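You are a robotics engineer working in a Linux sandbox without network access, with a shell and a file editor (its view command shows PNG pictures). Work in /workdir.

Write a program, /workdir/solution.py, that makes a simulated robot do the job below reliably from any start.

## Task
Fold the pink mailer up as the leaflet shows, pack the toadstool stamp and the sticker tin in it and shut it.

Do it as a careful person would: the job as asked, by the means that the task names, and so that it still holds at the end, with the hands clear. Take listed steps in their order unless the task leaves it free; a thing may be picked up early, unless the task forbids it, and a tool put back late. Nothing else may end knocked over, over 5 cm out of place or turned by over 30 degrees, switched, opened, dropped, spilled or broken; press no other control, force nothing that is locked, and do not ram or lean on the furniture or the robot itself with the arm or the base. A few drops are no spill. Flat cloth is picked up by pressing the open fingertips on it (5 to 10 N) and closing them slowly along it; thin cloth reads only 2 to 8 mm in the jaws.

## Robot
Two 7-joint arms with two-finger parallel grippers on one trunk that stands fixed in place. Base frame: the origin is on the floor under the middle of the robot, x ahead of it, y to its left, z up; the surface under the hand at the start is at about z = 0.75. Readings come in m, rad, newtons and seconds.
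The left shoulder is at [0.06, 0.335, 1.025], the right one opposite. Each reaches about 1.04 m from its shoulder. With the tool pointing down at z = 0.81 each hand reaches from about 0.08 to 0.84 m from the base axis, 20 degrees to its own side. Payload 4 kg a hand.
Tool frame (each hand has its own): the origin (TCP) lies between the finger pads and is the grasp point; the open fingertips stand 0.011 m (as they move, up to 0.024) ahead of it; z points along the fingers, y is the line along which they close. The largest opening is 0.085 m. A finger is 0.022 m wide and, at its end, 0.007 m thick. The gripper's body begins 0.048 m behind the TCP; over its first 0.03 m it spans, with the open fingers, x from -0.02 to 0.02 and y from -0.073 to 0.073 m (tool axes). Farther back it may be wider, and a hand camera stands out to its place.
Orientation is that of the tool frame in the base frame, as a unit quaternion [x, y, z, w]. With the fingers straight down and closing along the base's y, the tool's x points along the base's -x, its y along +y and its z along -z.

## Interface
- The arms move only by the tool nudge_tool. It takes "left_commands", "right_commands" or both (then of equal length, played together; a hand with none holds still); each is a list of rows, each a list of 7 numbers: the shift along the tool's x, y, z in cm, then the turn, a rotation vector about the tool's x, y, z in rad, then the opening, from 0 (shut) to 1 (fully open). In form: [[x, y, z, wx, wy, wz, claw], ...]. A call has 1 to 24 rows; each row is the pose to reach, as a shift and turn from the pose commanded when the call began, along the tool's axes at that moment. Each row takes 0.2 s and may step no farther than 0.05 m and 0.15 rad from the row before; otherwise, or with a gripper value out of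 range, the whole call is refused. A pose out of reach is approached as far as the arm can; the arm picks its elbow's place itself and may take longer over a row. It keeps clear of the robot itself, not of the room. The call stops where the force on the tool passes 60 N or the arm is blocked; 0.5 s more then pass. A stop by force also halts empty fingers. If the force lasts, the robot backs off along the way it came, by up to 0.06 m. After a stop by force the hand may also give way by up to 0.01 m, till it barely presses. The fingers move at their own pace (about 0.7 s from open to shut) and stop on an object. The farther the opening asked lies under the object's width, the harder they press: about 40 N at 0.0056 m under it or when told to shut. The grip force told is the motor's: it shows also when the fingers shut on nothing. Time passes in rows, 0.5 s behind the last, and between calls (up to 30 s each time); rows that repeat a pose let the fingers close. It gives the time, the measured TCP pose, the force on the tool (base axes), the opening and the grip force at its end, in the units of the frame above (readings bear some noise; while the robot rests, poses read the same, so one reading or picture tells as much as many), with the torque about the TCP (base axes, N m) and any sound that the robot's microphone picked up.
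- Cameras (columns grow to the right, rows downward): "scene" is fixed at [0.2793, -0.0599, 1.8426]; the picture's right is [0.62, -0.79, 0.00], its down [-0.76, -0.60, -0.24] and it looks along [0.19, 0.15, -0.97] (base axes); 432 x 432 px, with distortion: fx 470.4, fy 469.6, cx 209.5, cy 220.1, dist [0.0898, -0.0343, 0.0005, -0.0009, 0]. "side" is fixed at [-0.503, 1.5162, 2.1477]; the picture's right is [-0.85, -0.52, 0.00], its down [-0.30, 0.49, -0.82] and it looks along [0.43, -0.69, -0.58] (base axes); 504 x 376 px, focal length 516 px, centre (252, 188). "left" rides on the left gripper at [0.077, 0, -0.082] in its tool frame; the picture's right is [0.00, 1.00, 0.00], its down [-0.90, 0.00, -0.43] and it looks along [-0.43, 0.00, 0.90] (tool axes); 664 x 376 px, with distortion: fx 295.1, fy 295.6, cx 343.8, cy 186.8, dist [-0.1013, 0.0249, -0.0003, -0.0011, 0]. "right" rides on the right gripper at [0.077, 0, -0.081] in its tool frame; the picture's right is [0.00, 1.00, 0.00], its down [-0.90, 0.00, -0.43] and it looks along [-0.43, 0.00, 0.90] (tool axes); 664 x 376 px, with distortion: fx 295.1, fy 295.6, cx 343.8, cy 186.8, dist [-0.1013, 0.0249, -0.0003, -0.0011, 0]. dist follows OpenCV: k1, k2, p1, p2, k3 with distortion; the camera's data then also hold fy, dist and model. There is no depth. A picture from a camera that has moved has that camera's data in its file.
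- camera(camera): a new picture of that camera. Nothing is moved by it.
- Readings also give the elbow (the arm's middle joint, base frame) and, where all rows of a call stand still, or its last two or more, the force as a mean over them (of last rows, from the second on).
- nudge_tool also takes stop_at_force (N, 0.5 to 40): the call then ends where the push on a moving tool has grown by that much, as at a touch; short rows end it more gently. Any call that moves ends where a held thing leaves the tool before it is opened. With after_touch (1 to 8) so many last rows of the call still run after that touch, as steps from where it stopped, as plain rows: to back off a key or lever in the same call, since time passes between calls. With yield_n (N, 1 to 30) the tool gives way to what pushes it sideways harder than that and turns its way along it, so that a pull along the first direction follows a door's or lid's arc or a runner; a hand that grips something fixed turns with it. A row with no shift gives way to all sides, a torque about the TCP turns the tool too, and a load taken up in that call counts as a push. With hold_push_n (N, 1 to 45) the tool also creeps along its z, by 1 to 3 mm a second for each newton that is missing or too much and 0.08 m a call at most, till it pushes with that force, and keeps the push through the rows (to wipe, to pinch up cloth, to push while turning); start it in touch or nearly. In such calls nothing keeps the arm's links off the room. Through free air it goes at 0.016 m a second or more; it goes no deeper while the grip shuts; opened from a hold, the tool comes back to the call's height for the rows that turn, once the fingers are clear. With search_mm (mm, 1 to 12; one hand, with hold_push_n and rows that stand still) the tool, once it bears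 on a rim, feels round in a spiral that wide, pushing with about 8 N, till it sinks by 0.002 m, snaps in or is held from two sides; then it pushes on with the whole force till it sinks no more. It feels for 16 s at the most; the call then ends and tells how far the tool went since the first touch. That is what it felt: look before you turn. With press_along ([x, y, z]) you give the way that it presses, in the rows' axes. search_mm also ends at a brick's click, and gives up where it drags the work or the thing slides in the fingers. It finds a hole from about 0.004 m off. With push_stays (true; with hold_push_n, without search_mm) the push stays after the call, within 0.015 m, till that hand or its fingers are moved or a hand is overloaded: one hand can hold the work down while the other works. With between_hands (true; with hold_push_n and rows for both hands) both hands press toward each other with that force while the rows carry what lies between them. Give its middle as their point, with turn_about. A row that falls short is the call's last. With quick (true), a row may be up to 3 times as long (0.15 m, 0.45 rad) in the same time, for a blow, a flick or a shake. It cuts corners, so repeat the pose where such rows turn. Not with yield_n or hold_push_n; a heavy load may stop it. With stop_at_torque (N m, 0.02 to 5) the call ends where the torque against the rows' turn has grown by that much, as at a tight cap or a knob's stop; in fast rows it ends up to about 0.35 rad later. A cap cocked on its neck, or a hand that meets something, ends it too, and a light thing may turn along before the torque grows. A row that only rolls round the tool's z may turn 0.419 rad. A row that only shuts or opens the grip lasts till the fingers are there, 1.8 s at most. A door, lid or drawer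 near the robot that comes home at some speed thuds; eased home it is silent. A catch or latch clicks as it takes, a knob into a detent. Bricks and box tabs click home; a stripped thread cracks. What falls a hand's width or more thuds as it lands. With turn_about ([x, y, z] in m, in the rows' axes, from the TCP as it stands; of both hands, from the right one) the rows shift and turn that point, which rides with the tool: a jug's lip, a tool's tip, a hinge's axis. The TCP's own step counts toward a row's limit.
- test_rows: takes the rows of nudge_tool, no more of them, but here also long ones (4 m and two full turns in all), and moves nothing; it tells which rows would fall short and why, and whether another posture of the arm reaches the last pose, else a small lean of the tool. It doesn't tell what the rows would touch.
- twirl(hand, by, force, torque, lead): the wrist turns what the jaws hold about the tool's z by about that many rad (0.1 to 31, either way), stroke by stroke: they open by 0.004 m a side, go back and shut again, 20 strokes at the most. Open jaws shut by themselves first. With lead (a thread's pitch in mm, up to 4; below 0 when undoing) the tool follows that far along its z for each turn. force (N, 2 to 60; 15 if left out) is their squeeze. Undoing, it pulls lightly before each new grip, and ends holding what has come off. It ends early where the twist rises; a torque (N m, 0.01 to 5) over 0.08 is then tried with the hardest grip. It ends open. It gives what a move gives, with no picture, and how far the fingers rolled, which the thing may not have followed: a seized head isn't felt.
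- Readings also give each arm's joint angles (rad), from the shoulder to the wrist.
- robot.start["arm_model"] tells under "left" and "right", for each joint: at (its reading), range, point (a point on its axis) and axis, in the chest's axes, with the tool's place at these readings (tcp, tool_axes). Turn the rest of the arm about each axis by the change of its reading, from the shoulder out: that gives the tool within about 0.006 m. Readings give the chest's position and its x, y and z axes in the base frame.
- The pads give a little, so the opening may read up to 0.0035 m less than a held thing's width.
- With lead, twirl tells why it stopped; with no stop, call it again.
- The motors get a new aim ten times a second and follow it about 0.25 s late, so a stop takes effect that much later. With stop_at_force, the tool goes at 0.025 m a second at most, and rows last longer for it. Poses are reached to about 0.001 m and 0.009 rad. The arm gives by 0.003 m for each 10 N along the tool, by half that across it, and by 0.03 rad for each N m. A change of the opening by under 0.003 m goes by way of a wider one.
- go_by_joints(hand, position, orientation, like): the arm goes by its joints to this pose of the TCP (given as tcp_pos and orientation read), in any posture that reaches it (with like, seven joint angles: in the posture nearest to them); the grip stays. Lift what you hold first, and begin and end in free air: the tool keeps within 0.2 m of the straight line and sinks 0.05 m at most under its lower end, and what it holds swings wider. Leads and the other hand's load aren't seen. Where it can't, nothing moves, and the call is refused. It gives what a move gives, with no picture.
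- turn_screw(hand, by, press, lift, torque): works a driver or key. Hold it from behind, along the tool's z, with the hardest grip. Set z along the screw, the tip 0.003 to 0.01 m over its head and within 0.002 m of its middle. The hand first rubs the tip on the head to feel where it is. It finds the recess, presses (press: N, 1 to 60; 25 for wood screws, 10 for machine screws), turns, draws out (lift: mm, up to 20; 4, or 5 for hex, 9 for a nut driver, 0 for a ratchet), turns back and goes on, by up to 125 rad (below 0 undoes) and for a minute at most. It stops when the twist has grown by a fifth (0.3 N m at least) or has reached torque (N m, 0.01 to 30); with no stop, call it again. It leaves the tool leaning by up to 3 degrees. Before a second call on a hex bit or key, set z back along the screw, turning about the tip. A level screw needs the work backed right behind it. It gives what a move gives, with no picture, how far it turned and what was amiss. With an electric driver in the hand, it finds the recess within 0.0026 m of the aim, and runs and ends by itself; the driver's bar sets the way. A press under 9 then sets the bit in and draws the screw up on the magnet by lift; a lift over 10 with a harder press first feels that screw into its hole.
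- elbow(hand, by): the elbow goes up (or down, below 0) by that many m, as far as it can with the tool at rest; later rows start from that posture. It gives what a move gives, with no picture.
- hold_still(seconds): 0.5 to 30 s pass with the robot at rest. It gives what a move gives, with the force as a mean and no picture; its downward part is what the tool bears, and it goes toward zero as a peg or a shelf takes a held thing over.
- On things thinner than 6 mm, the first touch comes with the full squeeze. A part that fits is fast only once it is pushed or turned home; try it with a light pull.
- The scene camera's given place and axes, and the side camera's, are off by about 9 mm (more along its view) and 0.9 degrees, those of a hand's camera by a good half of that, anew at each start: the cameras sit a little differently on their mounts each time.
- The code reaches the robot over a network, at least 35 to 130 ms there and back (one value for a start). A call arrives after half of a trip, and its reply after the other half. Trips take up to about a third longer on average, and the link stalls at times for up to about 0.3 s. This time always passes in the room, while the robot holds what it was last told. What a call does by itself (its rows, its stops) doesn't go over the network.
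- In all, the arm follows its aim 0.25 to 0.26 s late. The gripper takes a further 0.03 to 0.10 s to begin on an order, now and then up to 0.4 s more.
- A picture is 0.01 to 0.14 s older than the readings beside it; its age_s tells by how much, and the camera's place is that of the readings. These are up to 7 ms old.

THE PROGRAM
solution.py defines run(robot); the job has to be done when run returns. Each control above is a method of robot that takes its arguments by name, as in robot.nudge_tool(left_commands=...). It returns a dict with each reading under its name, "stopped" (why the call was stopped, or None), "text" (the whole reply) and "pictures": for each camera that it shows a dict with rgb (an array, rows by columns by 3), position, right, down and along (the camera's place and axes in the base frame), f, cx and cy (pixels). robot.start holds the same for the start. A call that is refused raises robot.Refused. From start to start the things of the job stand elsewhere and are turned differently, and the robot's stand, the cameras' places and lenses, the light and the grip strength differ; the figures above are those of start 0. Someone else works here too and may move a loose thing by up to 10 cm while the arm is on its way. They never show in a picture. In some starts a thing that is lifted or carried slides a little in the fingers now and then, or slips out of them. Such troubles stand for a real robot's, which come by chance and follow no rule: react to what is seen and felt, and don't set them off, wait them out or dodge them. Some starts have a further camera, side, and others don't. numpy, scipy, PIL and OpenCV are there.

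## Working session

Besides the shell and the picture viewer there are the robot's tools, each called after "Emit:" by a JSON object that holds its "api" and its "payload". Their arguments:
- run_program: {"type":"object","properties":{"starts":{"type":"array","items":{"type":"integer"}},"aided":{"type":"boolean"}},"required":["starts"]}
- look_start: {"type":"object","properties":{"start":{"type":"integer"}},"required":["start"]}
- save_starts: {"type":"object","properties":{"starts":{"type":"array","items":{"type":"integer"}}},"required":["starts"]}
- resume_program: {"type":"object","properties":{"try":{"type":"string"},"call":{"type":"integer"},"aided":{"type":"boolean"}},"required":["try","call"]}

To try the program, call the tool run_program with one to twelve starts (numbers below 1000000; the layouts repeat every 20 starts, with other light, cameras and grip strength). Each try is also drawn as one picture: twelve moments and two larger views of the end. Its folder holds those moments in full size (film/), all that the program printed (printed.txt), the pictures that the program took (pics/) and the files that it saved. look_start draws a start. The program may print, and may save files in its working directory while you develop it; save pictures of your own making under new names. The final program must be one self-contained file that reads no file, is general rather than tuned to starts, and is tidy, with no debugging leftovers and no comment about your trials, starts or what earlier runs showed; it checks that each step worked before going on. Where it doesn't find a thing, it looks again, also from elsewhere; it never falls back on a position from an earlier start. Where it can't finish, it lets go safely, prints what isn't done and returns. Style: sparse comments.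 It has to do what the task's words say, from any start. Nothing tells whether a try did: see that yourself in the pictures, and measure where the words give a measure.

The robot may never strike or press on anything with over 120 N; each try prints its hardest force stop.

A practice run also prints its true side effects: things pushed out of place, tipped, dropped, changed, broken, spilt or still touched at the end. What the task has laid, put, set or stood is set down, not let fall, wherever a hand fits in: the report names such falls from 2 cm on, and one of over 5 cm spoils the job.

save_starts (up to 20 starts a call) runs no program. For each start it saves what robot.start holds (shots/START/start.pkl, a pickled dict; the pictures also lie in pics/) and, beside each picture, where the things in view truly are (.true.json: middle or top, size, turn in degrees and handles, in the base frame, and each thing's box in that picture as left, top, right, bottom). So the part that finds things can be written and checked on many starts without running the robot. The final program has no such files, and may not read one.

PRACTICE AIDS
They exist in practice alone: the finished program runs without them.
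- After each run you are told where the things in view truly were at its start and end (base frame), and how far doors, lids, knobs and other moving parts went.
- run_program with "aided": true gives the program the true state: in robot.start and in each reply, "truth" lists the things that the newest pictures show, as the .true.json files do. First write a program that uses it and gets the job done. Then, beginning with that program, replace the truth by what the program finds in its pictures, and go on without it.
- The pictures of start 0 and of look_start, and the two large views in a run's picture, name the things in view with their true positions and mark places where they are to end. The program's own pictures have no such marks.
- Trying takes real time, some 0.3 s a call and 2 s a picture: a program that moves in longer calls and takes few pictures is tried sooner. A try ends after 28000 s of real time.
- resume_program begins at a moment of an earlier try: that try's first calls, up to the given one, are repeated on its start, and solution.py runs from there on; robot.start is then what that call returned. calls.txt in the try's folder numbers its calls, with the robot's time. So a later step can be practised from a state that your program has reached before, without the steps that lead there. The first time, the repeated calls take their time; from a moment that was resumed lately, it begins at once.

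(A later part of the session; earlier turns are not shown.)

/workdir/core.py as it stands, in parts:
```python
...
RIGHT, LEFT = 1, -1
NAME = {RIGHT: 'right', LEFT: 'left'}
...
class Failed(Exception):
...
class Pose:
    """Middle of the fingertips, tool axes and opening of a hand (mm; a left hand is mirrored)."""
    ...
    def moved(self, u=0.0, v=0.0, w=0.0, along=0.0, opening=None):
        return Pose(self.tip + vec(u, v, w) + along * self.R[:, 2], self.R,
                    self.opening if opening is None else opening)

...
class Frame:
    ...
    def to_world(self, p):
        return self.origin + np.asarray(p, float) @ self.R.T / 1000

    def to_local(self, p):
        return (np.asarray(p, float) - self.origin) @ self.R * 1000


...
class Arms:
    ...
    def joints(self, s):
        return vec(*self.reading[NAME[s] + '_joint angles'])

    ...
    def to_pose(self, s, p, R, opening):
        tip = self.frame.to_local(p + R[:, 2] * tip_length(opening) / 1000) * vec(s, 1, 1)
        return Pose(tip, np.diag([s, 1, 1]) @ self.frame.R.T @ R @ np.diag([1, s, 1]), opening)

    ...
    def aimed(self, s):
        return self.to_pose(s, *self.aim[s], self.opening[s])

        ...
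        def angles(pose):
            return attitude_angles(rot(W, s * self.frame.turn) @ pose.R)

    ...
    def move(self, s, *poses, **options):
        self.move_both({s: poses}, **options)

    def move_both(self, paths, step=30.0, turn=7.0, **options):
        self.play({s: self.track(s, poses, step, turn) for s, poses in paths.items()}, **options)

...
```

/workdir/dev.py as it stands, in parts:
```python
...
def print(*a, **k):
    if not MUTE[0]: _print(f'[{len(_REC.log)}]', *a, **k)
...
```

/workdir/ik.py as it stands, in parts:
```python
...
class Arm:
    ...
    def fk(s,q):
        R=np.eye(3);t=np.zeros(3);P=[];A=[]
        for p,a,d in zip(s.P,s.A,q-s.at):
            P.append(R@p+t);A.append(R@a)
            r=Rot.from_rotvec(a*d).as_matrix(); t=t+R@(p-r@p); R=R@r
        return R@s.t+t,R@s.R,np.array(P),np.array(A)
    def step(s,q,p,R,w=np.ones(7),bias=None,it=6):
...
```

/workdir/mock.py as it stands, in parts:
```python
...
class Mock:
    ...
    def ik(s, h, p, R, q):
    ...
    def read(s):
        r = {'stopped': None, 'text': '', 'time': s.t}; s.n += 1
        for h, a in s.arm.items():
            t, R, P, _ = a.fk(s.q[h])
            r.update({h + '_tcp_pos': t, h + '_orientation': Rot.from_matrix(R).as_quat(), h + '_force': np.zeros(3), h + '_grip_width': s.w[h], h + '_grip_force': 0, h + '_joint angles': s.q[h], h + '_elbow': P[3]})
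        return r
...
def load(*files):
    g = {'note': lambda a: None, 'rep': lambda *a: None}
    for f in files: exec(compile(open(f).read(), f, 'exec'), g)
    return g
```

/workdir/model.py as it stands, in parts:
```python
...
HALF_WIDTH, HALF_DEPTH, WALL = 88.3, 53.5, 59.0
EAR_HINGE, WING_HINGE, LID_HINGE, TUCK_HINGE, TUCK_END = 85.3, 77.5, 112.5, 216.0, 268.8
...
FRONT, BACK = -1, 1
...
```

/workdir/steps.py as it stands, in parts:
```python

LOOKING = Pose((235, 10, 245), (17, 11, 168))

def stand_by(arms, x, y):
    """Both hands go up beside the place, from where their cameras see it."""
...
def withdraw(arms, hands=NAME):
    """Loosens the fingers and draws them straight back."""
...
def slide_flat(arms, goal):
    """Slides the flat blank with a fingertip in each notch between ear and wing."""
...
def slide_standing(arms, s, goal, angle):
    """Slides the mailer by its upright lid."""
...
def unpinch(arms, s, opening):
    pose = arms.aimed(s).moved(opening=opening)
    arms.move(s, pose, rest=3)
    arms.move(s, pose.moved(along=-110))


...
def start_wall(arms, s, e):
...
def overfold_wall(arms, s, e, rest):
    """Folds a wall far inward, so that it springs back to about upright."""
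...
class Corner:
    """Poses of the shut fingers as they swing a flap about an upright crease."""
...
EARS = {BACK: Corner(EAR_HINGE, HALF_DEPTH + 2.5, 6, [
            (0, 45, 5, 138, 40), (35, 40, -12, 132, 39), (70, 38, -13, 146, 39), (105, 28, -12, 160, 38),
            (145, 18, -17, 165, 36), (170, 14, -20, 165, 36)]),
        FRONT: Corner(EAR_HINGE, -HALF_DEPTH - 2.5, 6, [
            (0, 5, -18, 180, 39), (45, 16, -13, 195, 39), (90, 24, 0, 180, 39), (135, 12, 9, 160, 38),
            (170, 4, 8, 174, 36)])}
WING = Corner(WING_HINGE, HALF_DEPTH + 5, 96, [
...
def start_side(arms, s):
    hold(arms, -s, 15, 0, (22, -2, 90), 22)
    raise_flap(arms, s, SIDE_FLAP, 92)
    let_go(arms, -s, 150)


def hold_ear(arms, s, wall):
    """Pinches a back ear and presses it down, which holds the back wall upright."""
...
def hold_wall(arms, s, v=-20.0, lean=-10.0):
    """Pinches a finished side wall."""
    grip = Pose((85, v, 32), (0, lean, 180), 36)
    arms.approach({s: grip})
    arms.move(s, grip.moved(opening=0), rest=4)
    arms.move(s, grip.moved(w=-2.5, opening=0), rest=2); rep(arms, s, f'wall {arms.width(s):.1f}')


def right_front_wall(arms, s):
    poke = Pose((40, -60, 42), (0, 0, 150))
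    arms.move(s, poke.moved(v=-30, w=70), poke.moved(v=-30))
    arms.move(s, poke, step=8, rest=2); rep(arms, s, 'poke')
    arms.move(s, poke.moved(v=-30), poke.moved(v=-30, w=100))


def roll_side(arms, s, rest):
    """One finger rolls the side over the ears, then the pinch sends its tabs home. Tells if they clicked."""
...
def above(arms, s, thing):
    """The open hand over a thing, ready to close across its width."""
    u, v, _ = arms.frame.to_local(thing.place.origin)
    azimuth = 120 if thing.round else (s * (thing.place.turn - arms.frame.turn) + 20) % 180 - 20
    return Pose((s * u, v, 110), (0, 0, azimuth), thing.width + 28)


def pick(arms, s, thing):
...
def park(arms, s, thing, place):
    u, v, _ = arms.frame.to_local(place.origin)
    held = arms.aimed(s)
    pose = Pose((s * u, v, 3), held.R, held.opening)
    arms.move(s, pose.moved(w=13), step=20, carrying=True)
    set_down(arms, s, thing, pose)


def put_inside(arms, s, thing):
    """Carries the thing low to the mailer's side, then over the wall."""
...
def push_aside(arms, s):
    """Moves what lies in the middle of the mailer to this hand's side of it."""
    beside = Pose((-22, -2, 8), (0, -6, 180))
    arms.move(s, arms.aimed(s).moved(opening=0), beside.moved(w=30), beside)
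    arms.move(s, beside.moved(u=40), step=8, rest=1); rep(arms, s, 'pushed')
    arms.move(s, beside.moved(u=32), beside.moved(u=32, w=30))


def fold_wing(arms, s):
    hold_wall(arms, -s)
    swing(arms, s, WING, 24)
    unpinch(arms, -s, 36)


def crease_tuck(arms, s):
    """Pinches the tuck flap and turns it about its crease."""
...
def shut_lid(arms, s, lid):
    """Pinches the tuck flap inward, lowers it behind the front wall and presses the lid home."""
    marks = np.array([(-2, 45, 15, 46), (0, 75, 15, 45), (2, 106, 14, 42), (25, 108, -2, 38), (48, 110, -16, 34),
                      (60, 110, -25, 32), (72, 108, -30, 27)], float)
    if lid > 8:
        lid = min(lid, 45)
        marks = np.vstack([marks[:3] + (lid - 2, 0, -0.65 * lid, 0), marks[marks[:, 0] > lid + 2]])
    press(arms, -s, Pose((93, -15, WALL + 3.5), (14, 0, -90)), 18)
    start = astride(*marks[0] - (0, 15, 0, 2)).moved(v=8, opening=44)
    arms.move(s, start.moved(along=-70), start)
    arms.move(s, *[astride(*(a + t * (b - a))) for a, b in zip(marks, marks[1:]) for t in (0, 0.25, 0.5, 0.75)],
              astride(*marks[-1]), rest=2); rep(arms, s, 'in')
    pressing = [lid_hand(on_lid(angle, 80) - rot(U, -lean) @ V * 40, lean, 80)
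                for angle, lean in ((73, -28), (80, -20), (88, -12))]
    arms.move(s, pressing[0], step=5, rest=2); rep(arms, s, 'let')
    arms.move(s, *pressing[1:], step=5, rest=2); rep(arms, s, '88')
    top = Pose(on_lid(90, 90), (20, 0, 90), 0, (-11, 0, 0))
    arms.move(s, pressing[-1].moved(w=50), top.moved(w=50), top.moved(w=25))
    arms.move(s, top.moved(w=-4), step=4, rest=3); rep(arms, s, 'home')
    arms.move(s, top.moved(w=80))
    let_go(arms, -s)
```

```bash
cd /workdir && sed -i '/^    middle = -middle$/d; s/on_lid(angle, 80) - rot/on_lid(angle, 72) - rot/' steps.py && cat > job.py <<'EOF'


WORK_PLACE = Frame(0.52, 0.03)
SURVEY = Pose((150, 0, 270), (8, 0, 90)), Pose((200, -20, 250), (14, -12, 10))


class Job:
    def __init__(self, robot):
        self.robot = robot
        self.eyes = Eyes(robot)
        self.arms = Arms(robot, Frame(0.45, 0.02), self.watch)
        self.place = WORK_PLACE
        self.watching = False
        self.loose = [STAMP, TIN]

    def angle(self, *name):
        return self.eyes.angles.get(name if len(name) > 1 else name[0], 0.0)

    def watch(self):
        if self.watching and self.eyes.mailer_moved():
            raise Failed('the mailer has been moved')

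    def look(self, expected={}, near=None):
        near = near or self.eyes.frame
        stand_by(self.arms, *near.origin[:2])
        self.eyes.look()
        self.eyes.follow(near, expected)
        self.arms.frame = self.eyes.frame

    def survey(self):
        """Finds the flat blank and trues the cameras on it."""
        arms, eyes = self.arms, self.eyes
        stand_by(arms, 0.45, 0.02)
        eyes.look()
        eyes.find_blank()
        views = eyes.views
        arms.frame = Frame(np.clip(eyes.frame.to_world((0, 50, 0))[0], 0.42, 0.52), np.clip(eyes.frame.origin[1], 0, 0.08))
        for pose in SURVEY:
            arms.move_both({s: [pose] for s in NAME}, step=42, turn=8)
            views = views + eyes.take(*NAME.values())
        eyes.calibrate(views)
        self.look()
        self.watching = True

    def achieve(self, what, done, step, expected={}, tries=3, near=None, prepare=True):
        """Repeats a step until a look shows that it has worked."""
        for attempt in range(tries + 1):
            if done():
                return
            if attempt == tries:
                raise Failed(f'could not {what}')
            if prepare:
                self.prepare()
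            print('>', what)
            try:
                step()
            except Failed as trouble:
                print(f'trouble when trying to {what}: {trouble}')
                withdraw(self.arms)
            self.look(expected, near)

    def in_place(self):
        frame = self.eyes.frame
        return np.linalg.norm(frame.origin - self.place.origin) < 0.025 and abs(frame.turn - self.place.turn) < 12

    def free_place(self, thing):
        """Where to put a thing that lies in the way of the folding; None if it does not."""
        x, y, _ = thing.place.origin
        s = RIGHT if y < self.eyes.frame.origin[1] else LEFT
        edge = max(0.335 - s * WORK_PLACE.origin[1], 0.3 - s * self.eyes.frame.origin[1])
        if -s * y < edge:
            return Frame(np.clip(x, 0.43, 0.55), -s * (edge + 0.045))

    def prepare(self):
        """Clears the table round the mailer and slides it to where the hands work on it."""
        for thing in self.loose:
            self.eyes.spot(thing)
            self.achieve(f'move the {thing.name} out of the way', lambda: not self.free_place(self.find(thing)),
                         lambda: self.clear(thing), tries=4, prepare=False)
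        wall = self.angle('wall', BACK)
        if wall < 8:
            slide = lambda: slide_flat(self.arms, self.place)
        elif wall > 65 and self.angle('tuck') < 15:
            slide = lambda: slide_standing(self.arms, RIGHT if self.eyes.frame.turn < 0 else LEFT, self.place, wall)
        else:
            return
        self.achieve('slide the mailer within reach', self.in_place, slide, near=self.place, prepare=False)

    def find(self, thing):
        self.eyes.spot(thing)
        return thing

    def take(self, thing):
        """Looks at the thing from right above, until the hand is true to it, and picks it up."""
        arms = self.arms
        s = RIGHT if thing.place.origin[1] < self.eyes.frame.origin[1] else LEFT
        for _ in range(4):
            pose = above(arms, s, thing)
            arms.move(s, pose, step=42, turn=8)
            self.eyes.inspect(thing, NAME[s])
            new = above(arms, s, thing)
            if np.linalg.norm(new.tip - pose.tip) < 8 and np.abs(new.R - pose.R).max() < 0.2:
                pick(arms, s, thing)
                return s
        raise Failed(f'the {thing.name} does not keep its place')

    def clear(self, thing):
        s = self.take(thing)
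        place = self.free_place(thing) or thing.place
        park(self.arms, s, thing, place)
        thing.place = place

    def fold_walls(self):
        arms = self.arms
        s = RIGHT if self.eyes.frame.turn < 0 else LEFT
        for e, label, hand, self.place in ((BACK, 'back', s, Frame(0.41, 0.05 * s, -54 * s)), (FRONT, 'front', FRONT_HAND, WORK_PLACE)):
            self.achieve(f'lift the {label} wall', lambda: self.angle('wall', e) > 25,
                         lambda: start_wall(arms, hand, e), {('wall', e): 46}, tries=4)
            self.achieve(f'stand the {label} wall up', lambda: self.angle('wall', e) > 75,
                         lambda: overfold_wall(arms, hand, e, self.angle('wall', e)), {('wall', e): 84})

    def fold_ears(self):
        for s in NAME:
            def open_ears():
                return [e for e in (BACK, FRONT) if self.angle('ear', s, e) < 70]
            self.achieve(f'fold the {NAME[s]} ears in', lambda: not open_ears(),
                         lambda: fold_ears(self.arms, s, open_ears()), {('ear', s, e): 89 for e in (BACK, FRONT)})

    def fold_sides(self):
        arms = self.arms
        for s in NAME:
            self.achieve(f'lift the {NAME[s]} outer wall', lambda: self.angle('outer', s) > 22,
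                         lambda: start_side(arms, s), {('outer', s): 42}, tries=4)
        clicked = set()

        def roll(s):
            if clicked:
                hold_wall(arms, -s, 0, -4)
            else:
                hold_ear(arms, -s, self.angle('wall', BACK))
                right_front_wall(arms, s)
            if roll_side(arms, s, self.angle('outer', s)):
                clicked.add(s)
            unpinch(arms, -s, 36 if -s in clicked else 24)

        for s in NAME:
            self.achieve(f'click the {NAME[s]} inner wall home', lambda: s in clicked and self.angle('outer', s) > 80,
                         lambda: roll(s), {('outer', s): 90, ('top', s): 82, ('inner', s): 98, ('wall', BACK): 89, ('wall', FRONT): 86})

    def pack(self):
        def put(thing):
            s = self.take(thing)
            put_inside(self.arms, s, thing)
            thing.place = Frame(*self.eyes.frame.to_world((14 * s, -2, 0))[:2], self.eyes.frame.turn)
            if self.loose:
                push_aside(self.arms, s)
                thing.place = Frame(*self.eyes.frame.to_world((48 * s, -2, 0))[:2], self.eyes.frame.turn)
            self.arms.move(s, self.arms.aimed(s).moved(w=70))

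        def inside(thing):
            u, v, _ = self.eyes.frame.to_local(self.find(thing).place.origin)
            return abs(u) < 70 and abs(v) < 40

        while self.loose:
            thing = self.loose.pop(0)
            self.achieve(f'pack the {thing.name}', lambda: inside(thing), lambda: put(thing), tries=5)

    def shut(self):
        arms = self.arms
        for s in NAME:
            self.achieve(f'fold the {NAME[s]} wing', lambda: self.angle('wing', s) > 80,
                         lambda: fold_wing(arms, s), {('wing', s): 91})
        self.achieve('crease the tuck flap', lambda: self.angle('tuck') > 30, lambda: crease_tuck(arms, RIGHT), {'tuck': 44})
        self.achieve('shut the lid', lambda: self.angle('lid') > 85, lambda: shut_lid(arms, RIGHT, self.angle('lid')),
                     {'lid': 91, 'tuck': 89})

FRONT_HAND = RIGHT

def run(robot):
    job = Job(robot)
    stages = [(job.survey, 'find the mailer'), (job.fold_walls, 'fold the front and back walls'),
              (job.fold_ears, 'fold the ears'), (job.fold_sides, 'fold the side walls'),
              (job.pack, 'pack the stamp and the tin'), (job.shut, 'shut the lid')]
    for i, (stage, _) in enumerate(stages):
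        try:
            stage()
        except (Failed, robot.Refused) as trouble:
            print(f'Stopped: {trouble}. Not done: ' + ', '.join(words for _, words in stages[i:]) + '.')
            withdraw(job.arms)
            return
    print('The mailer is folded, packed and shut.')
EOF
cat > things.py <<'EOF'


class Thing:
    def __init__(self, name, length, width, height):
        self.name, self.length, self.width, self.height = name, length, width, height
        self.round = length == width
        self.place = None


STAMP = Thing('toadstool stamp', 52, 40, 18)
TIN = Thing('sticker tin', 52, 52, 17)
EOF
cat > mjob.py <<'EOF'
# whole job in the kinematic mock; reports elbow range, joint margins and transit clearances per step
import sys, mock, json, glob, collections, inspect
from mock import np, Rot
g=mock.load('core.py','model.py','things.py','steps.py','job.py')
C={}; exec(open('coll.py').read().split('import pickle')[0],C)
START=int(sys.argv[1]); 
for a in sys.argv[2:]: exec(a,g)
T={}
for f in glob.glob(f'shots/{START}/pics/*.true.json'):
    d=json.load(open(f))
    for t in (d if isinstance(d,list) else d['things']): T[t['name']]=t
Frame=g['Frame']
class Eyes:
    def __init__(s,r): s.angles={}; s.views=[]; m=T['pink mailer']; s.frame=Frame(*m['centre'][:2],(m['yaw']+90+180)%360-180)
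    def look(s): pass
    def take(s,*a): return []
    def find_blank(s): pass
    def calibrate(s,v): pass
    def follow(s,near,exp): s.frame=near; s.angles.update(exp); EXP.clear()
    def mailer_moved(s): return False
    def spot(s,t):
        if t.place is None: t.place=Frame(*T[t.name]['centre'][:2],T[t.name]['yaw'])
    def inspect(s,t,c): pass
g['Eyes']=Eyes
EXP={}; STAT=collections.OrderedDict(); cur=['survey']
class M(mock.Mock):
    def nudge_tool(s,**k):
        fn=[f.function for f in inspect.stack()[1:] if f.function not in('play','move','move_both','<module>','<lambda>','approach','carry','press','hold')][0]
        st=STAT.setdefault(cur[0],{})
        n=len(next(v for key,v in k.items() if key.endswith('commands')))
        base={h:s.arm[h].fk(s.q[h])[:2] for h in s.arm}
        for i in range(n):
            P={}
            for h,sd in (('right',1),('left',-1)):
                a=s.arm[h]
                if h+'_commands' in k:
                    r=np.array(k[h+'_commands'][i]); t,R=base[h]; pr=np.array(k[h+'_commands'][i-1]) if i else np.zeros(7)
                    if np.linalg.norm(r[:3]-pr[:3])>5 or (Rot.from_rotvec(pr[3:6]).inv()*Rot.from_rotvec(r[3:6])).magnitude()>.15: st['REFUSED '+fn]=1
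                    s.q[h],bad=s.ik(h,t+R@r[:3]/100,R@Rot.from_rotvec(r[3:6]).as_matrix(),s.q[h]); s.w[h]=r[6]*.0854
                    if bad: st['SHORT '+h[0]+fn]=1
                t,R,J,_=a.fk(s.q[h]); q=s.q[h]
                def lo(key,v,lim):
                    if v<lim: st[key]=min(st.get(key,9e9),round(float(v),2))
                def hi(key,v,lim):
                    if v>lim: st[key]=max(st.get(key,-9e9),round(float(v),2))
                hi(h[0]+'.ey+',-sd*J[3,1],.43); lo(h[0]+'.ey-',-sd*J[3,1],.15); hi(h[0]+'.wy',-sd*J[5,1],.42); hi(h[0]+'.q4+',q[3],2.38); lo(h[0]+'.q4-',q[3],.5); hi(h[0]+'.q6',abs(q[5]),1.85); hi(h[0]+'.q7',abs(q[6]),2.9); lo(h[0]+'.q6-',q[5],0)
                A=job.arms; keep=A.frame; A.frame=job.eyes.frame; P[sd]=A.to_pose(sd,t,R,s.w[h]*1000); A.frame=keep
                P[h]=J
                if CHECK and h+'_commands' in k and fn in('stand_by','hold_ear','hold_wall','let_go','unpinch','survey','right_front_wall','start_side','start_wall','fold_ears','overfold_wall','shut_lid','put_inside','push_aside','take') and cur[0][:5]!='slide' and P[sd].tip[2]>70:
                    an={**job.eyes.angles,**(EXP if fn in('stand_by','let_go','unpinch') else {})}
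                    if not(fn in('overfold_wall','shut_lid') and sd==WORKER[0]):
                      for w in C['clear'](P[sd],sd,an,12).split():
                        kk,v=w.split(':'); lo(f'{h[0]}:{fn}:{kk}',float(v),12)
            d=min(np.linalg.norm(a-b) for a in np.vstack([np.linspace(P['right'][i],P['right'][j],6) for i,j in((3,5),(5,6))]) for b in np.vstack([np.linspace(P['left'][i],P['left'][j],6) for i,j in((3,5),(5,6))])); lo('arms',d,.2)
            if CHECK and i%3==0 and np.linalg.norm(P[1].tip*[1,1,1]-P[-1].tip*[-1,1,1])<260: lo('hands',C['hands'](P[1],P[-1]),25)
        s.t+=.2*n+.6; r=s.read(); r['heard']='click'
        for h in s.arm:
            if fn in('pick','set_down'): r[h+'_grip_width']+=.01
        return r
    def elbow(s,hand,by):
        st=STAT.setdefault(cur[0],{}); st['elbow']=st.get('elbow',0)+1
        import io,contextlib
        with contextlib.redirect_stdout(io.StringIO()): return super().elbow(hand,by)
CHECK=g.get('CHECK',0); WORKER=[1]
def pr(*a):
    if a[0]=='>': cur[0]=a[1]
    else: print(*a)
g['print']=pr
J=g['Job']; old=J.achieve
def ach(s,what,done,step,expected={},**k):
    def st(): EXP.update(expected); step()
    return old(s,what,done,st,expected,**k)
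J.achieve=ach; oi=J.__init__
def init(s,r):
    global job; job=s; oi(s,r)
J.__init__=init
m=M(START); g['run'](m)
for k,v in STAT.items():
    if v: print(f'{k[:28]:28s}',' '.join(f'{a}={b}' for a,b in v.items()))
print('time',round(m.t),'calls',m.n)
EOF
time python3 mjob.py 5; python3 mjob.py 9;  python3 mjob.py 9 "Arms.POSTURE=[0.2,0.6,0.1,1.2,0.0,1.5,2.6]"
```

```text
Traceback (most recent call last):
  File "/workdir/mjob.py", line 77, in <module>
    m=M(START); g['run'](m)
                ~~~~~~~~^^^
  File "job.py", line 186, in run
    stage()
    ~~~~~^^
  File "job.py", line 117, in fold_walls
    self.achieve(f'lift the {label} wall', lambda: self.angle('wall', e) > 25,
    ~~~~~~~~~~~~^^^^^^^^^^^^^^^^^^^^^^^^^^^^^^^^^^^^^^^^^^^^^^^^^^^^^^^^^^^^^^
  File "/workdir/mjob.py", line 72, in ach
    return old(s,what,done,st,expected,**k)
  File "job.py", line 56, in achieve
    step()
    ~~~~^^
  File "/workdir/mjob.py", line 71, in st
    def st(): EXP.update(expected); step()
                                    ~~~~^^
  File "job.py", line 118, in <lambda>
    lambda: start_wall(arms, hand, e), {('wall', e): 46}, tries=4)
            ~~~~~~~~~~^^^^^^^^^^^^^^^
  File "steps.py", line 157, in start_wall
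    raise_flap(arms, s, BACK_FLAP if e == BACK else FRONT_FLAP, 95)
    ~~~~~~~~~~^^^^^^^^^^^^^^^^^^^^^^^^^^^^^^^^^^^^^^^^^^^^^^^^^^^^^
  File "steps.py", line 149, in raise_flap
    arms.move(s, *path[::-1], path[0].moved(*flap.n * 10), path[0].moved(*flap.n * 10, w=50))
                                                           ~~~~~~~~~~~~~^^^^^^^^^^^^^^^^^^^^
TypeError: Pose.moved() got multiple values for argument 'w'

real	0m5.050s
user	0m4.800s
sys	0m0.130s
Traceback (most recent call last):
  File "/workdir/mjob.py", line 77, in <module>
    m=M(START); g['run'](m)
                ~~~~~~~~^^^
  File "job.py", line 186, in run
    stage()
    ~~~~~^^
  File "job.py", line 117, in fold_walls
    self.achieve(f'lift the {label} wall', lambda: self.angle('wall', e) > 25,
    ~~~~~~~~~~~~^^^^^^^^^^^^^^^^^^^^^^^^^^^^^^^^^^^^^^^^^^^^^^^^^^^^^^^^^^^^^^
  File "/workdir/mjob.py", line 72, in ach
    return old(s,what,done,st,expected,**k)
  File "job.py", line 56, in achieve
    step()
    ~~~~^^
  File "/workdir/mjob.py", line 71, in st
    def st(): EXP.update(expected); step()
                                    ~~~~^^
  File "job.py", line 118, in <lambda>
    lambda: start_wall(arms, hand, e), {('wall', e): 46}, tries=4)
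            ~~~~~~~~~~^^^^^^^^^^^^^^^
  File "steps.py", line 157, in start_wall
    raise_flap(arms, s, BACK_FLAP if e == BACK else FRONT_FLAP, 95)
    ~~~~~~~~~~^^^^^^^^^^^^^^^^^^^^^^^^^^^^^^^^^^^^^^^^^^^^^^^^^^^^^
  File "steps.py", line 149, in raise_flap
    arms.move(s, *path[::-1], path[0].moved(*flap.n * 10), path[0].moved(*flap.n * 10, w=50))
                                                           ~~~~~~~~~~~~~^^^^^^^^^^^^^^^^^^^^
TypeError: Pose.moved() got multiple values for argument 'w'
Traceback (most recent call last):
  File "/workdir/mjob.py", line 77, in <module>
    m=M(START); g['run'](m)
                ~~~~~~~~^^^
  File "job.py", line 186, in run
    stage()
    ~~~~~^^
  File "job.py", line 117, in fold_walls
    self.achieve(f'lift the {label} wall', lambda: self.angle('wall', e) > 25,
    ~~~~~~~~~~~~^^^^^^^^^^^^^^^^^^^^^^^^^^^^^^^^^^^^^^^^^^^^^^^^^^^^^^^^^^^^^^
  File "/workdir/mjob.py", line 72, in ach
    return old(s,what,done,st,expected,**k)
  File "job.py", line 56, in achieve
    step()
    ~~~~^^
  File "/workdir/mjob.py", line 71, in st
    def st(): EXP.update(expected); step()
                                    ~~~~^^
  File "job.py", line 118, in <lambda>
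    lambda: start_wall(arms, hand, e), {('wall', e): 46}, tries=4)
            ~~~~~~~~~~^^^^^^^^^^^^^^^
  File "steps.py", line 157, in start_wall
    raise_flap(arms, s, BACK_FLAP if e == BACK else FRONT_FLAP, 95)
    ~~~~~~~~~~^^^^^^^^^^^^^^^^^^^^^^^^^^^^^^^^^^^^^^^^^^^^^^^^^^^^^
  File "steps.py", line 149, in raise_flap
    arms.move(s, *path[::-1], path[0].moved(*flap.n * 10), path[0].moved(*flap.n * 10, w=50))
                                                           ~~~~~~~~~~~~~^^^^^^^^^^^^^^^^^^^^
TypeError: Pose.moved() got multiple values for argument 'w'
```

```bash
cd /workdir && sed -i 's/path\[0\].moved(\*flap.n \* 10, w=50))/path[0].moved(*flap.n * 10 + 50 * W))/' steps.py && (python3 mjob.py 5 2>&1 | tail -22; python3 mjob.py 9 2>&1 | tail -22;  python3 mjob.py 9 "Arms.POSTURE=[0.2,0.6,0.1,1.2,0.0,1.5,2.6]" 2>&1 | tail -22)
```

```text
The mailer is folded, packed and shut.
survey                       elbow=2 r.ey+=0.47 r.q7=3.03
slide the mailer within reac l.q7=3.02 r.q7=2.95 r.ey+=0.45 elbow=2
lift the back wall           l.q7=3.01
stand the back wall up       r.ey-=0.12 l.q7=3.01
lift the front wall          arms=0.13 r.ey-=0.01 r.q7=2.93
stand the front wall up      l.wy=0.43 r.ey-=0.04 l.ey+=0.44
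fold the right ears in       r.q7=3.05 r.ey+=0.49
fold the left ears in        l.ey+=0.53 l.wy=0.45 elbow=2 l.q7=3.05 l.q6-=-0.08
lift the right outer wall    r.ey+=0.44 elbow=1 l.q7=2.91
lift the left outer wall     l.q7=2.95 l.ey+=0.44 elbow=1 l.wy=0.43
click the right inner wall h l.q7=2.96 arms=0.14 r.q7=2.93
click the left inner wall ho l.q7=3.05 arms=0.16
pack the toadstool stamp     l.q7=2.91
pack the sticker tin         l.q7=2.91 r.ey-=0.15
fold the right wing          r.q7=2.96 arms=0.17 l.q7=2.92
fold the left wing           l.q7=3.05 arms=0.17
crease the tuck flap         r.q6-=-1.54 arms=0.19 r.ey+=0.46 l.q7=2.92
shut the lid                 r.q6-=-0.61 arms=0.2 r.q7=2.9 l.q7=2.91
time 673 calls 304
The mailer is folded, packed and shut.
survey                       elbow=2 l.ey+=0.5 r.ey+=0.43 l.q7=2.97
move the sticker tin out of  r.q7=3.05 l.q7=2.97 r.ey+=0.52
slide the mailer within reac r.ey-=0.06 r.q4-=0.13 arms=0.17 r.q7=2.97 l.ey+=0.46 elbow=3
lift the back wall           r.q7=2.97
stand the back wall up       l.ey-=0.12 r.q7=2.97
lift the front wall          arms=0.13 r.ey-=0.01 r.q7=2.92 l.q7=2.9
stand the front wall up      l.wy=0.43 r.ey-=0.04 l.ey+=0.43
fold the right ears in       r.q7=3.05 r.ey+=0.49
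fold the left ears in        l.ey+=0.53 l.wy=0.45 elbow=2 l.q7=3.05 l.q6-=-0.08
lift the right outer wall    r.ey+=0.44 elbow=1 l.q7=2.91
lift the left outer wall     l.q7=2.95 l.ey+=0.44 elbow=1 l.wy=0.43
click the right inner wall h l.q7=2.96 arms=0.14 r.q7=2.93
click the left inner wall ho l.q7=3.05 arms=0.16
pack the toadstool stamp     l.wy=0.42
pack the sticker tin         l.q7=2.91 r.ey-=0.15
fold the right wing          r.q7=2.94 arms=0.17 l.q7=2.91
fold the left wing           l.q7=3.04 arms=0.17
crease the tuck flap         r.q6-=-1.54 arms=0.19 r.ey+=0.46 l.q7=2.91
shut the lid                 r.q6-=-0.6 arms=0.2 l.q7=2.9
time 703 calls 317
The mailer is folded, packed and shut.
survey                       elbow=2 l.ey+=0.5 r.ey+=0.43 l.q7=3.05 r.q7=2.99
move the sticker tin out of  r.q7=3.05 l.q7=3.02 r.ey+=0.52
slide the mailer within reac r.ey-=0.05 arms=0.15 r.q4-=0.14 r.q7=3.05 l.ey+=0.45 elbow=1
lift the back wall           r.q7=3.05 l.q7=2.93
stand the back wall up       r.q7=3.05 l.q7=2.94 l.ey-=0.09
lift the front wall          arms=0.13 r.ey-=0.01 r.q7=3.01 l.q7=3.0
stand the front wall up      l.q7=3.0 l.wy=0.43 r.ey-=0.03 r.q7=2.94
fold the right ears in       l.q7=3.0 r.q7=3.05 r.ey+=0.49
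fold the left ears in        l.q7=3.05 l.wy=0.45 l.ey+=0.53 l.q6-=-0.08 elbow=1
lift the right outer wall    l.q7=3.0
lift the left outer wall     l.q7=3.0 l.ey+=0.45 l.wy=0.43 r.q7=2.9
click the right inner wall h l.q7=3.01 arms=0.14 r.q7=3.05
click the left inner wall ho l.q7=3.05 arms=0.16 r.q7=2.9
pack the toadstool stamp     l.wy=0.42
pack the sticker tin         l.q7=3.0 r.ey-=0.13
fold the right wing          l.q7=3.01 r.q7=3.05 arms=0.17
fold the left wing           l.q7=3.05 arms=0.17
crease the tuck flap         l.q7=3.01 r.q6-=-1.54 arms=0.19 r.ey+=0.46
shut the lid                 l.ey-=0.13 r.q7=3.05 r.ey-=0.03 arms=0.19 l.q7=2.99
time 769 calls 335
```

```bash
cd /workdir && sed -i 's/LOOKING = Pose((235, 10, 245), (17, 11, 168))/LOOKING = Pose((235, 10, 245), (17, 12, 162))/' steps.py && python3 - <<'EOF'
s=open('/workdir/steps.py').read()
s=s.replace("(0, 5, -18, 180, 39), (45, 16, -13, 195, 39), (90, 24, 0, 180, 39), (135, 12, 9, 160, 38),\n            (170, 4, 8, 174, 36)","(0, 5, -18, 175, 39), (45, 18, -16, 175, 39), (90, 24, 0, 165, 39), (135, 12, 9, 155, 38),\n            (170, 4, 8, 170, 36)")
open('/workdir/steps.py','w').write(s)
EOF
cat > t6.py <<'EOF'
exec(open('coll.py').read()); exec(open('things.py').read()); exec(open('steps.py').read())
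old=Corner(EAR_HINGE,-HALF_DEPTH-2.5,6,[(0, 5, -18, 180, 39), (45, 16, -13, 195, 39), (90, 24, 0, 180, 39), (135, 12, 9, 160, 38),(170, 4, 8, 174, 36)])
for c in (old,EARS[FRONT]):
    for a in (0,20,45,70,90,110,135,155,170):
        print(a,clear(c.pose(a),1,{('wall',1):80,('wall',-1):86,('ear',1,-1):a,('ear',1,1):90},8))
EOF
python3 t6.py; for p in "[-0.36,0.68,-0.7,1.2,0.1,1.5,2.55]" "[-0.2,0.62,-0.45,1.2,0.05,1.5,2.6]"; do python3 mjob.py 5 "Arms.POSTURE=$p; Arms.ELBOW_ROOM=0.7" 2>&1 | tail -20; done
```

```text
0 pad/ear+-:2 finger/ear+-:7
20 pad/ear+-:2 pad/outer+:6 finger/ear+-:6
45 pad/ear+-:1 pad/outer+:3 finger/ear+-:4
70 pad/ear+-:1 pad/outer+:3 finger/ear+-:3
90 pad/base:7 pad/ear+-:0 pad/outer+:3 finger/ear+-:2
110 pad/base:4 pad/ear+-:-0 pad/outer+:3 finger/ear+-:0 finger/ear++:8
135 pad/base:3 pad/ear+-:-1 finger/ear+-:4
155 pad/base:3 pad/ear+-:-1 finger/ear+-:3
170 pad/base:3 pad/wall-:4 pad/ear+-:-1 finger/wall-:8 finger/ear+-:3
0 pad/ear+-:2 finger/ear+-:7
20 pad/ear+-:2 pad/outer+:6 finger/ear+-:4
45 pad/ear+-:1 pad/outer+:3 finger/ear+-:4
70 pad/ear+-:1 pad/outer+:3 finger/ear+-:2
90 pad/ear+-:0 pad/outer+:3 finger/ear+-:2
110 pad/base:5 pad/ear+-:-0 pad/ear++:7 pad/outer+:3 finger/ear+-:3 finger/ear++:4
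135 pad/base:3 pad/ear+-:-1 finger/ear+-:4
155 pad/base:3 pad/ear+-:-0 finger/ear+-:3
170 pad/base:3 pad/wall-:3 pad/ear+-:-1 finger/wall-:6 finger/ear+-:3 link/wall-:8
The mailer is folded, packed and shut.
survey                       r.ey+=0.5
slide the mailer within reac r.ey+=0.51
lift the back wall           r.ey+=0.44
lift the front wall          arms=0.13 r.ey-=0.04
stand the front wall up      l.ey+=0.48 l.wy=0.43 r.ey-=0.07
fold the right ears in       r.ey+=0.5 r.q7=2.94 r.q6-=-0.03
fold the left ears in        l.ey+=0.54 l.wy=0.45 l.q7=2.91 l.q6-=-0.08
lift the right outer wall    l.ey+=0.44 r.ey+=0.53
lift the left outer wall     l.ey+=0.55 l.wy=0.43
click the right inner wall h arms=0.14 l.ey+=0.44
click the left inner wall ho l.ey+=0.45 arms=0.16
pack the toadstool stamp     l.ey+=0.43
pack the sticker tin         l.ey+=0.43
fold the right wing          arms=0.17 r.ey+=0.44
fold the left wing           l.ey+=0.46 arms=0.17
crease the tuck flap         r.q6-=-1.59 arms=0.19 r.ey+=0.44
shut the lid                 r.ey+=0.44 r.q6-=-0.45 arms=0.2 l.ey+=0.43
time 633 calls 280
The mailer is folded, packed and shut.
survey                       r.ey+=0.5
slide the mailer within reac r.ey+=0.5
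stand the back wall up       r.ey-=0.14
lift the front wall          arms=0.13 r.ey-=0.02
stand the front wall up      l.ey+=0.47 l.wy=0.43 r.ey-=0.05
fold the right ears in       r.ey+=0.49 r.q7=3.05 r.q6-=-0.03
fold the left ears in        l.ey+=0.54 l.wy=0.45 l.q7=3.0 l.q6-=-0.08
lift the right outer wall    r.ey+=0.5
lift the left outer wall     l.ey+=0.53 l.wy=0.43
click the right inner wall h arms=0.14
click the left inner wall ho l.q7=2.98 arms=0.16
fold the right wing          arms=0.17
fold the left wing           l.q7=2.95 arms=0.17
crease the tuck flap         r.q6-=-1.57 arms=0.19 r.ey+=0.44
shut the lid                 r.q6-=-0.51 arms=0.2
time 648 calls 285
```

```bash
cd /workdir && cat > t5.py <<'EOF'
import pickle,cv2,numpy as np
for i in range(20):
    s=pickle.load(open(f'shots/{i}/start.pkl','rb')); out=[]
    for cam in ('right','scene','side'):
        p=s['pictures'][cam]
        x,y=np.meshgrid(np.arange(.36,0.7,0.005),np.arange(-0.42,-0.8,-0.002),indexing='ij')
        X=np.stack([x,y,0*x+.75],-1).reshape(-1,3); A=np.array([p['right'],p['down'],p['along']])
        q=cv2.projectPoints((X-p['position'])@A.T,np.zeros(3),np.zeros(3),np.array([[p['f'],0,p['cx']],[0,p.get('fy',p['f']),p['cy']],[0,0,1.]]),np.array(p.get('dist',[0.]*5)))[0].reshape(*x.shape,2).astype('f4')
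        im=cv2.remap(cv2.GaussianBlur(p['rgb'],(0,0),1),q,None,cv2.INTER_LINEAR).astype(float)+1
        b=np.log(im[...,2]/im[...,1]); ok=im.sum(2)>90
        w=np.median(b[:,:20][ok[:,:20]]) if ok[:,:20].any() else 0
        wood=(b<w+.15)&ok; e=[y[0,np.nonzero(r)[0].max()] for r,o in zip(wood,ok) if r.any() and np.nonzero(r)[0].max()<len(r)-12 and o[np.nonzero(r)[0].max()+10]]
        out.append(round(float(np.percentile(e,30)),3) if len(e)>8 else None)
    print(i,out,s['right_elbow'][1])
d=pickle.load(open('runs/016_start5/log.pkl','rb'))
for n,k,r in d['log'][8:13]:
    if 'right_elbow' in r: print(r['right_elbow'],r['right_joint angles'],r['stopped'])
EOF
python3 t5.py; grep -l "upper arm" runs/*/printed.txt
```

```text
0 [-0.55, -0.482, None] -0.353
1 [-0.536, -0.552, -0.518] -0.3958
2 [-0.592, -0.59, -0.645] -0.3055
3 [-0.684, None, -0.704] -0.4655
4 [-0.52, None, -0.536] -0.2799
5 [-0.686, -0.526, -0.692] -0.4659
6 [-0.674, -0.694, -0.694] -0.4364
7 [-0.726, -0.714, -0.704] -0.4234
8 [-0.588, -0.683, -0.602] -0.421
9 [-0.64, None, None] -0.3582
10 [-0.642, None, -0.644] -0.5006
11 [-0.652, -0.636, -0.668] -0.3966
12 [-0.73, -0.75, -0.744] -0.3999
13 [-0.694, -0.688, None] -0.3515
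14 [-0.594, None, None] -0.345
15 [-0.712, -0.714, -0.648] -0.3568
16 [-0.686, None, None] -0.4791
17 [-0.644, None, None] -0.4848
18 [-0.54, None, -0.55] -0.3332
19 [-0.59, None, None] -0.2207
[0.3606, -0.5905, 1.1587] [-0.696, 1.26, -1.08, 1.728, 0.668, 0.454, 1.216] None
[0.3167, -0.6361, 1.1557] [-0.846, 1.274, -1.279, 1.883, 0.813, 0.452, 1.546] None
[0.2695, -0.4602, 1.3634] [-0.546, 0.637, -0.613, 2.435, 0.833, -0.506, 1.819] None
[0.3045, -0.6405, 1.1735] [-0.873, 1.22, -1.302, 1.991, 0.998, 0.382, 1.463] stopped in row 9 (right hand): the arm was blocked (upper arm on something outside); the commanded pose is now the measured one
runs/002_start5/printed.txt
runs/016_start5/printed.txt
```

```bash
cd /workdir && cat > t7.py <<'EOF'
from mock import *
g=load('core.py','model.py','things.py','steps.py'); globals().update(g)
Arms.ELBOW_ROOM=.7
def show(tag): print('  ',tag,arms.joints(1).round(1),arms.reading['right_elbow'].round(2))
for up in (0,1):
    m=Mock(); arms=Arms(m,Frame(.52,.03),lambda:0); Arms.POSTURE=[-0.2,0.62,-0.45,1.2,0.05,1.5,2.6]
    stand_by(arms,.52,.03); show('sb')
    for e in (1,-1):
        c=EARS[e]; start=c.pose(0,28)
        arms.move(1,start.moved(along=-80,w=40),start.moved(along=-25)); show('hover')
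        if up: arms.reading=m.elbow('right',.1); show('up')
        for a in range(0,171,34): arms.move(1,c.pose(a)); show(a)
        arms.move(1,*map(c.pose,np.arange(160,69,-15))); show('back'); arms.move(1,c.pose(70).moved(along=-90)); show('off')
EOF
python3 t7.py | grep -v " r "
```

```text
   sb [-0.2  0.6 -0.5  1.2 -0.   1.5  2.6] [ 0.3  -0.39  1.36]
   hover [-0.3  1.1 -0.5  1.3 -0.4  0.9  2.7] [ 0.42 -0.45  1.21]
   0 [-0.3  1.1 -0.6  1.4 -0.4  0.8  2.7] [ 0.42 -0.45  1.21]
   34 [-0.4  1.  -0.7  1.9 -0.5  0.2  2.8] [ 0.38 -0.48  1.25]
   68 [-0.4  1.  -0.8  1.9 -0.4  0.1  2.9] [ 0.38 -0.47  1.25]
   102 [-0.1  0.9 -0.5  1.9 -0.4  0.1  2.9] [ 0.37 -0.36  1.3 ]
   136 [ 0.3  0.8 -0.3  1.9 -0.4  0.1  2.8] [ 0.34 -0.26  1.33]
   170 [ 0.6  0.7  0.   1.9 -0.4  0.1  2.7] [ 0.31 -0.19  1.33]
   back [-0.4  1.  -0.8  1.9 -0.4  0.1  3. ] [ 0.38 -0.47  1.25]
   off [-0.6  0.8 -0.8  2.  -0.4  0.3  3. ] [ 0.31 -0.5   1.32]
   hover [0.8 0.5 0.2 2.2 0.2 0.1 2.2] [ 0.2  -0.18  1.39]
   0 [0.7 0.6 0.2 2.2 0.2 0.1 2.2] [ 0.24 -0.17  1.37]
   34 [ 0.3  0.6 -0.2  2.2  0.3 -0.   2.3] [ 0.3  -0.26  1.36]
   68 [-0.   0.8 -0.5  2.   0.3  0.2  2.4] [ 0.35 -0.35  1.33]
   102 [-0.1  0.9 -0.6  1.7  0.2  0.6  2.3] [ 0.38 -0.35  1.29]
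   136 [ 0.2  0.9 -0.5  1.5  0.2  0.9  2.1] [ 0.39 -0.28  1.28]
   170 [ 0.3  0.9 -0.5  1.4  0.3  0.9  2.2] [ 0.38 -0.24  1.28]
   back [-0.1  0.8 -0.6  1.9  0.3  0.3  2.4] [ 0.36 -0.35  1.32]
   off [-0.3  0.6 -0.7  1.9  0.2  0.5  2.5] [ 0.29 -0.4   1.37]
   sb [-0.2  0.6 -0.5  1.2 -0.   1.5  2.6] [ 0.3  -0.39  1.36]
   hover [-0.3  1.1 -0.5  1.3 -0.4  0.9  2.7] [ 0.42 -0.45  1.21]
  elbow right  [-0.   1.  -0.   1.3 -0.9  1.1  3. ]
   up [-0.   1.  -0.   1.3 -0.9  1.1  3. ] [ 0.42 -0.35  1.24]
   0 [-0.   1.  -0.   1.4 -0.9  1.   3.1] [ 0.42 -0.34  1.24]
   34 [-0.4  1.  -0.6  1.9 -0.7  0.3  3. ] [ 0.38 -0.46  1.26]
   68 [-0.4  1.  -0.7  1.9 -0.5  0.1  3.1] [ 0.38 -0.47  1.26]
   102 [-0.1  0.8 -0.5  1.9 -0.5  0.1  3. ] [ 0.37 -0.36  1.31]
   136 [ 0.3  0.8 -0.2  1.9 -0.5  0.1  2.9] [ 0.34 -0.26  1.33]
   170 [ 0.6  0.7  0.   1.9 -0.5  0.1  2.8] [ 0.3  -0.18  1.33]
   back [-0.4  1.  -0.8  1.9 -0.5  0.1  3.1] [ 0.38 -0.47  1.26]
   off [-0.5  0.8 -0.8  2.  -0.5  0.3  3. ] [ 0.31 -0.49  1.32]
   hover [0.9 0.5 0.2 2.2 0.1 0.1 2.3] [ 0.2  -0.18  1.39]
  elbow right  [0.9 0.5 0.2 2.2 0.1 0.1 2.3]
   up [0.9 0.5 0.2 2.2 0.1 0.1 2.3] [ 0.2  -0.18  1.39]
   0 [0.7 0.6 0.2 2.2 0.1 0.1 2.3] [ 0.24 -0.17  1.37]
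   34 [ 0.3  0.6 -0.2  2.2  0.2 -0.   2.4] [ 0.3  -0.26  1.36]
   68 [-0.   0.8 -0.5  2.   0.2  0.2  2.4] [ 0.35 -0.35  1.33]
   102 [-0.   0.9 -0.6  1.7  0.1  0.6  2.4] [ 0.38 -0.35  1.3 ]
   136 [ 0.2  0.9 -0.4  1.5  0.1  0.9  2.2] [ 0.38 -0.27  1.29]
   170 [ 0.3  0.9 -0.4  1.5  0.2  0.9  2.2] [ 0.37 -0.23  1.29]
   back [-0.   0.8 -0.5  1.9  0.2  0.3  2.5] [ 0.35 -0.35  1.32]
   off [-0.2  0.6 -0.7  1.9  0.1  0.5  2.5] [ 0.29 -0.39  1.37]
```

```bash
cd /workdir && cat > t7.py <<'EOF'
import io,contextlib
from mock import *
g=load('core.py','model.py','things.py','steps.py'); globals().update(g)
Arms.ELBOW_ROOM=.8; Arms.POSTURE=[-0.3,0.65,-0.6,1.2,0.05,1.5,2.55]
for s in (1,-1):
  for tw in (24,30,36,42):
    g['TWIST']=tw; out=[]
    for x,y,t in ((.52,.07,0),(.505,.07,0),(.535,.07,0),(.52,.055,6),(.52,.085,-6),(.52,.055,-6),(.52,.085,6)):
        m=Mock(); arms=Arms(m,Frame(.52,.03),lambda:0); b=io.StringIO()
        with contextlib.redirect_stdout(b):
            stand_by(arms,x,y); arms.frame=Frame(x,y,t); b.truncate(0); crease_tuck(arms,s)
        L=' '.join(l for l in b.getvalue().split('\n') if f' {NAME[s][0]} ' in l)
        ey=[float(a) for a in re.findall(r'ey=(\S+)',L)]; q6=[float(a) for a in re.findall(r'q6=(\S+)',L)]
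        out.append(('S' if 'SHORT' in L else '')+f'{min(q6,default=0):.1f}'+(f'/{max(ey,key=lambda e:abs(e-.3)):.2f}' if ey else ''))
    print(s,tw,out)
EOF
python3 t7.py
```

```text
1 24 ['-1.3/-0.02', '-1.3/-0.03', '-1.3/-0.01', '-1.5/0.09', '-0.8/-0.07', '-1.0/-0.06', '-1.4/0.04']
1 30 ['-1.6', '-1.6/0.10', '-1.5', '-1.6', '-1.3/0.01', '-1.5/0.05', '-1.5']
1 36 ['-1.6', '-1.6', '-1.5', '-1.4', '-1.6', '-1.7', '-1.4']
1 42 ['-1.4', '-1.5', '-1.4', '-1.1/0.48', '-1.6', '-1.6', '-1.2']
-1 24 ['-1.9', 'S-1.8/0.55', '-1.8', '-1.8', '-1.7', '-1.7', '-2.0/0.55']
-1 30 ['-1.7', 'S-1.6/0.58', '-1.6', '-1.9', '-1.3/0.54', '-1.5/0.48', '-1.7/0.59']
-1 36 ['-1.4/0.55', '-1.4/0.55', '-1.3/0.55', '-1.7/0.49', '-1.0/0.62', '-1.1/0.57', '-1.6/0.53']
-1 42 ['-1.0/0.61', '-1.0/0.61', '-0.9/0.61', '-1.4/0.56', '-0.7/0.65', '-0.8/0.62', '-1.2/0.60']
```

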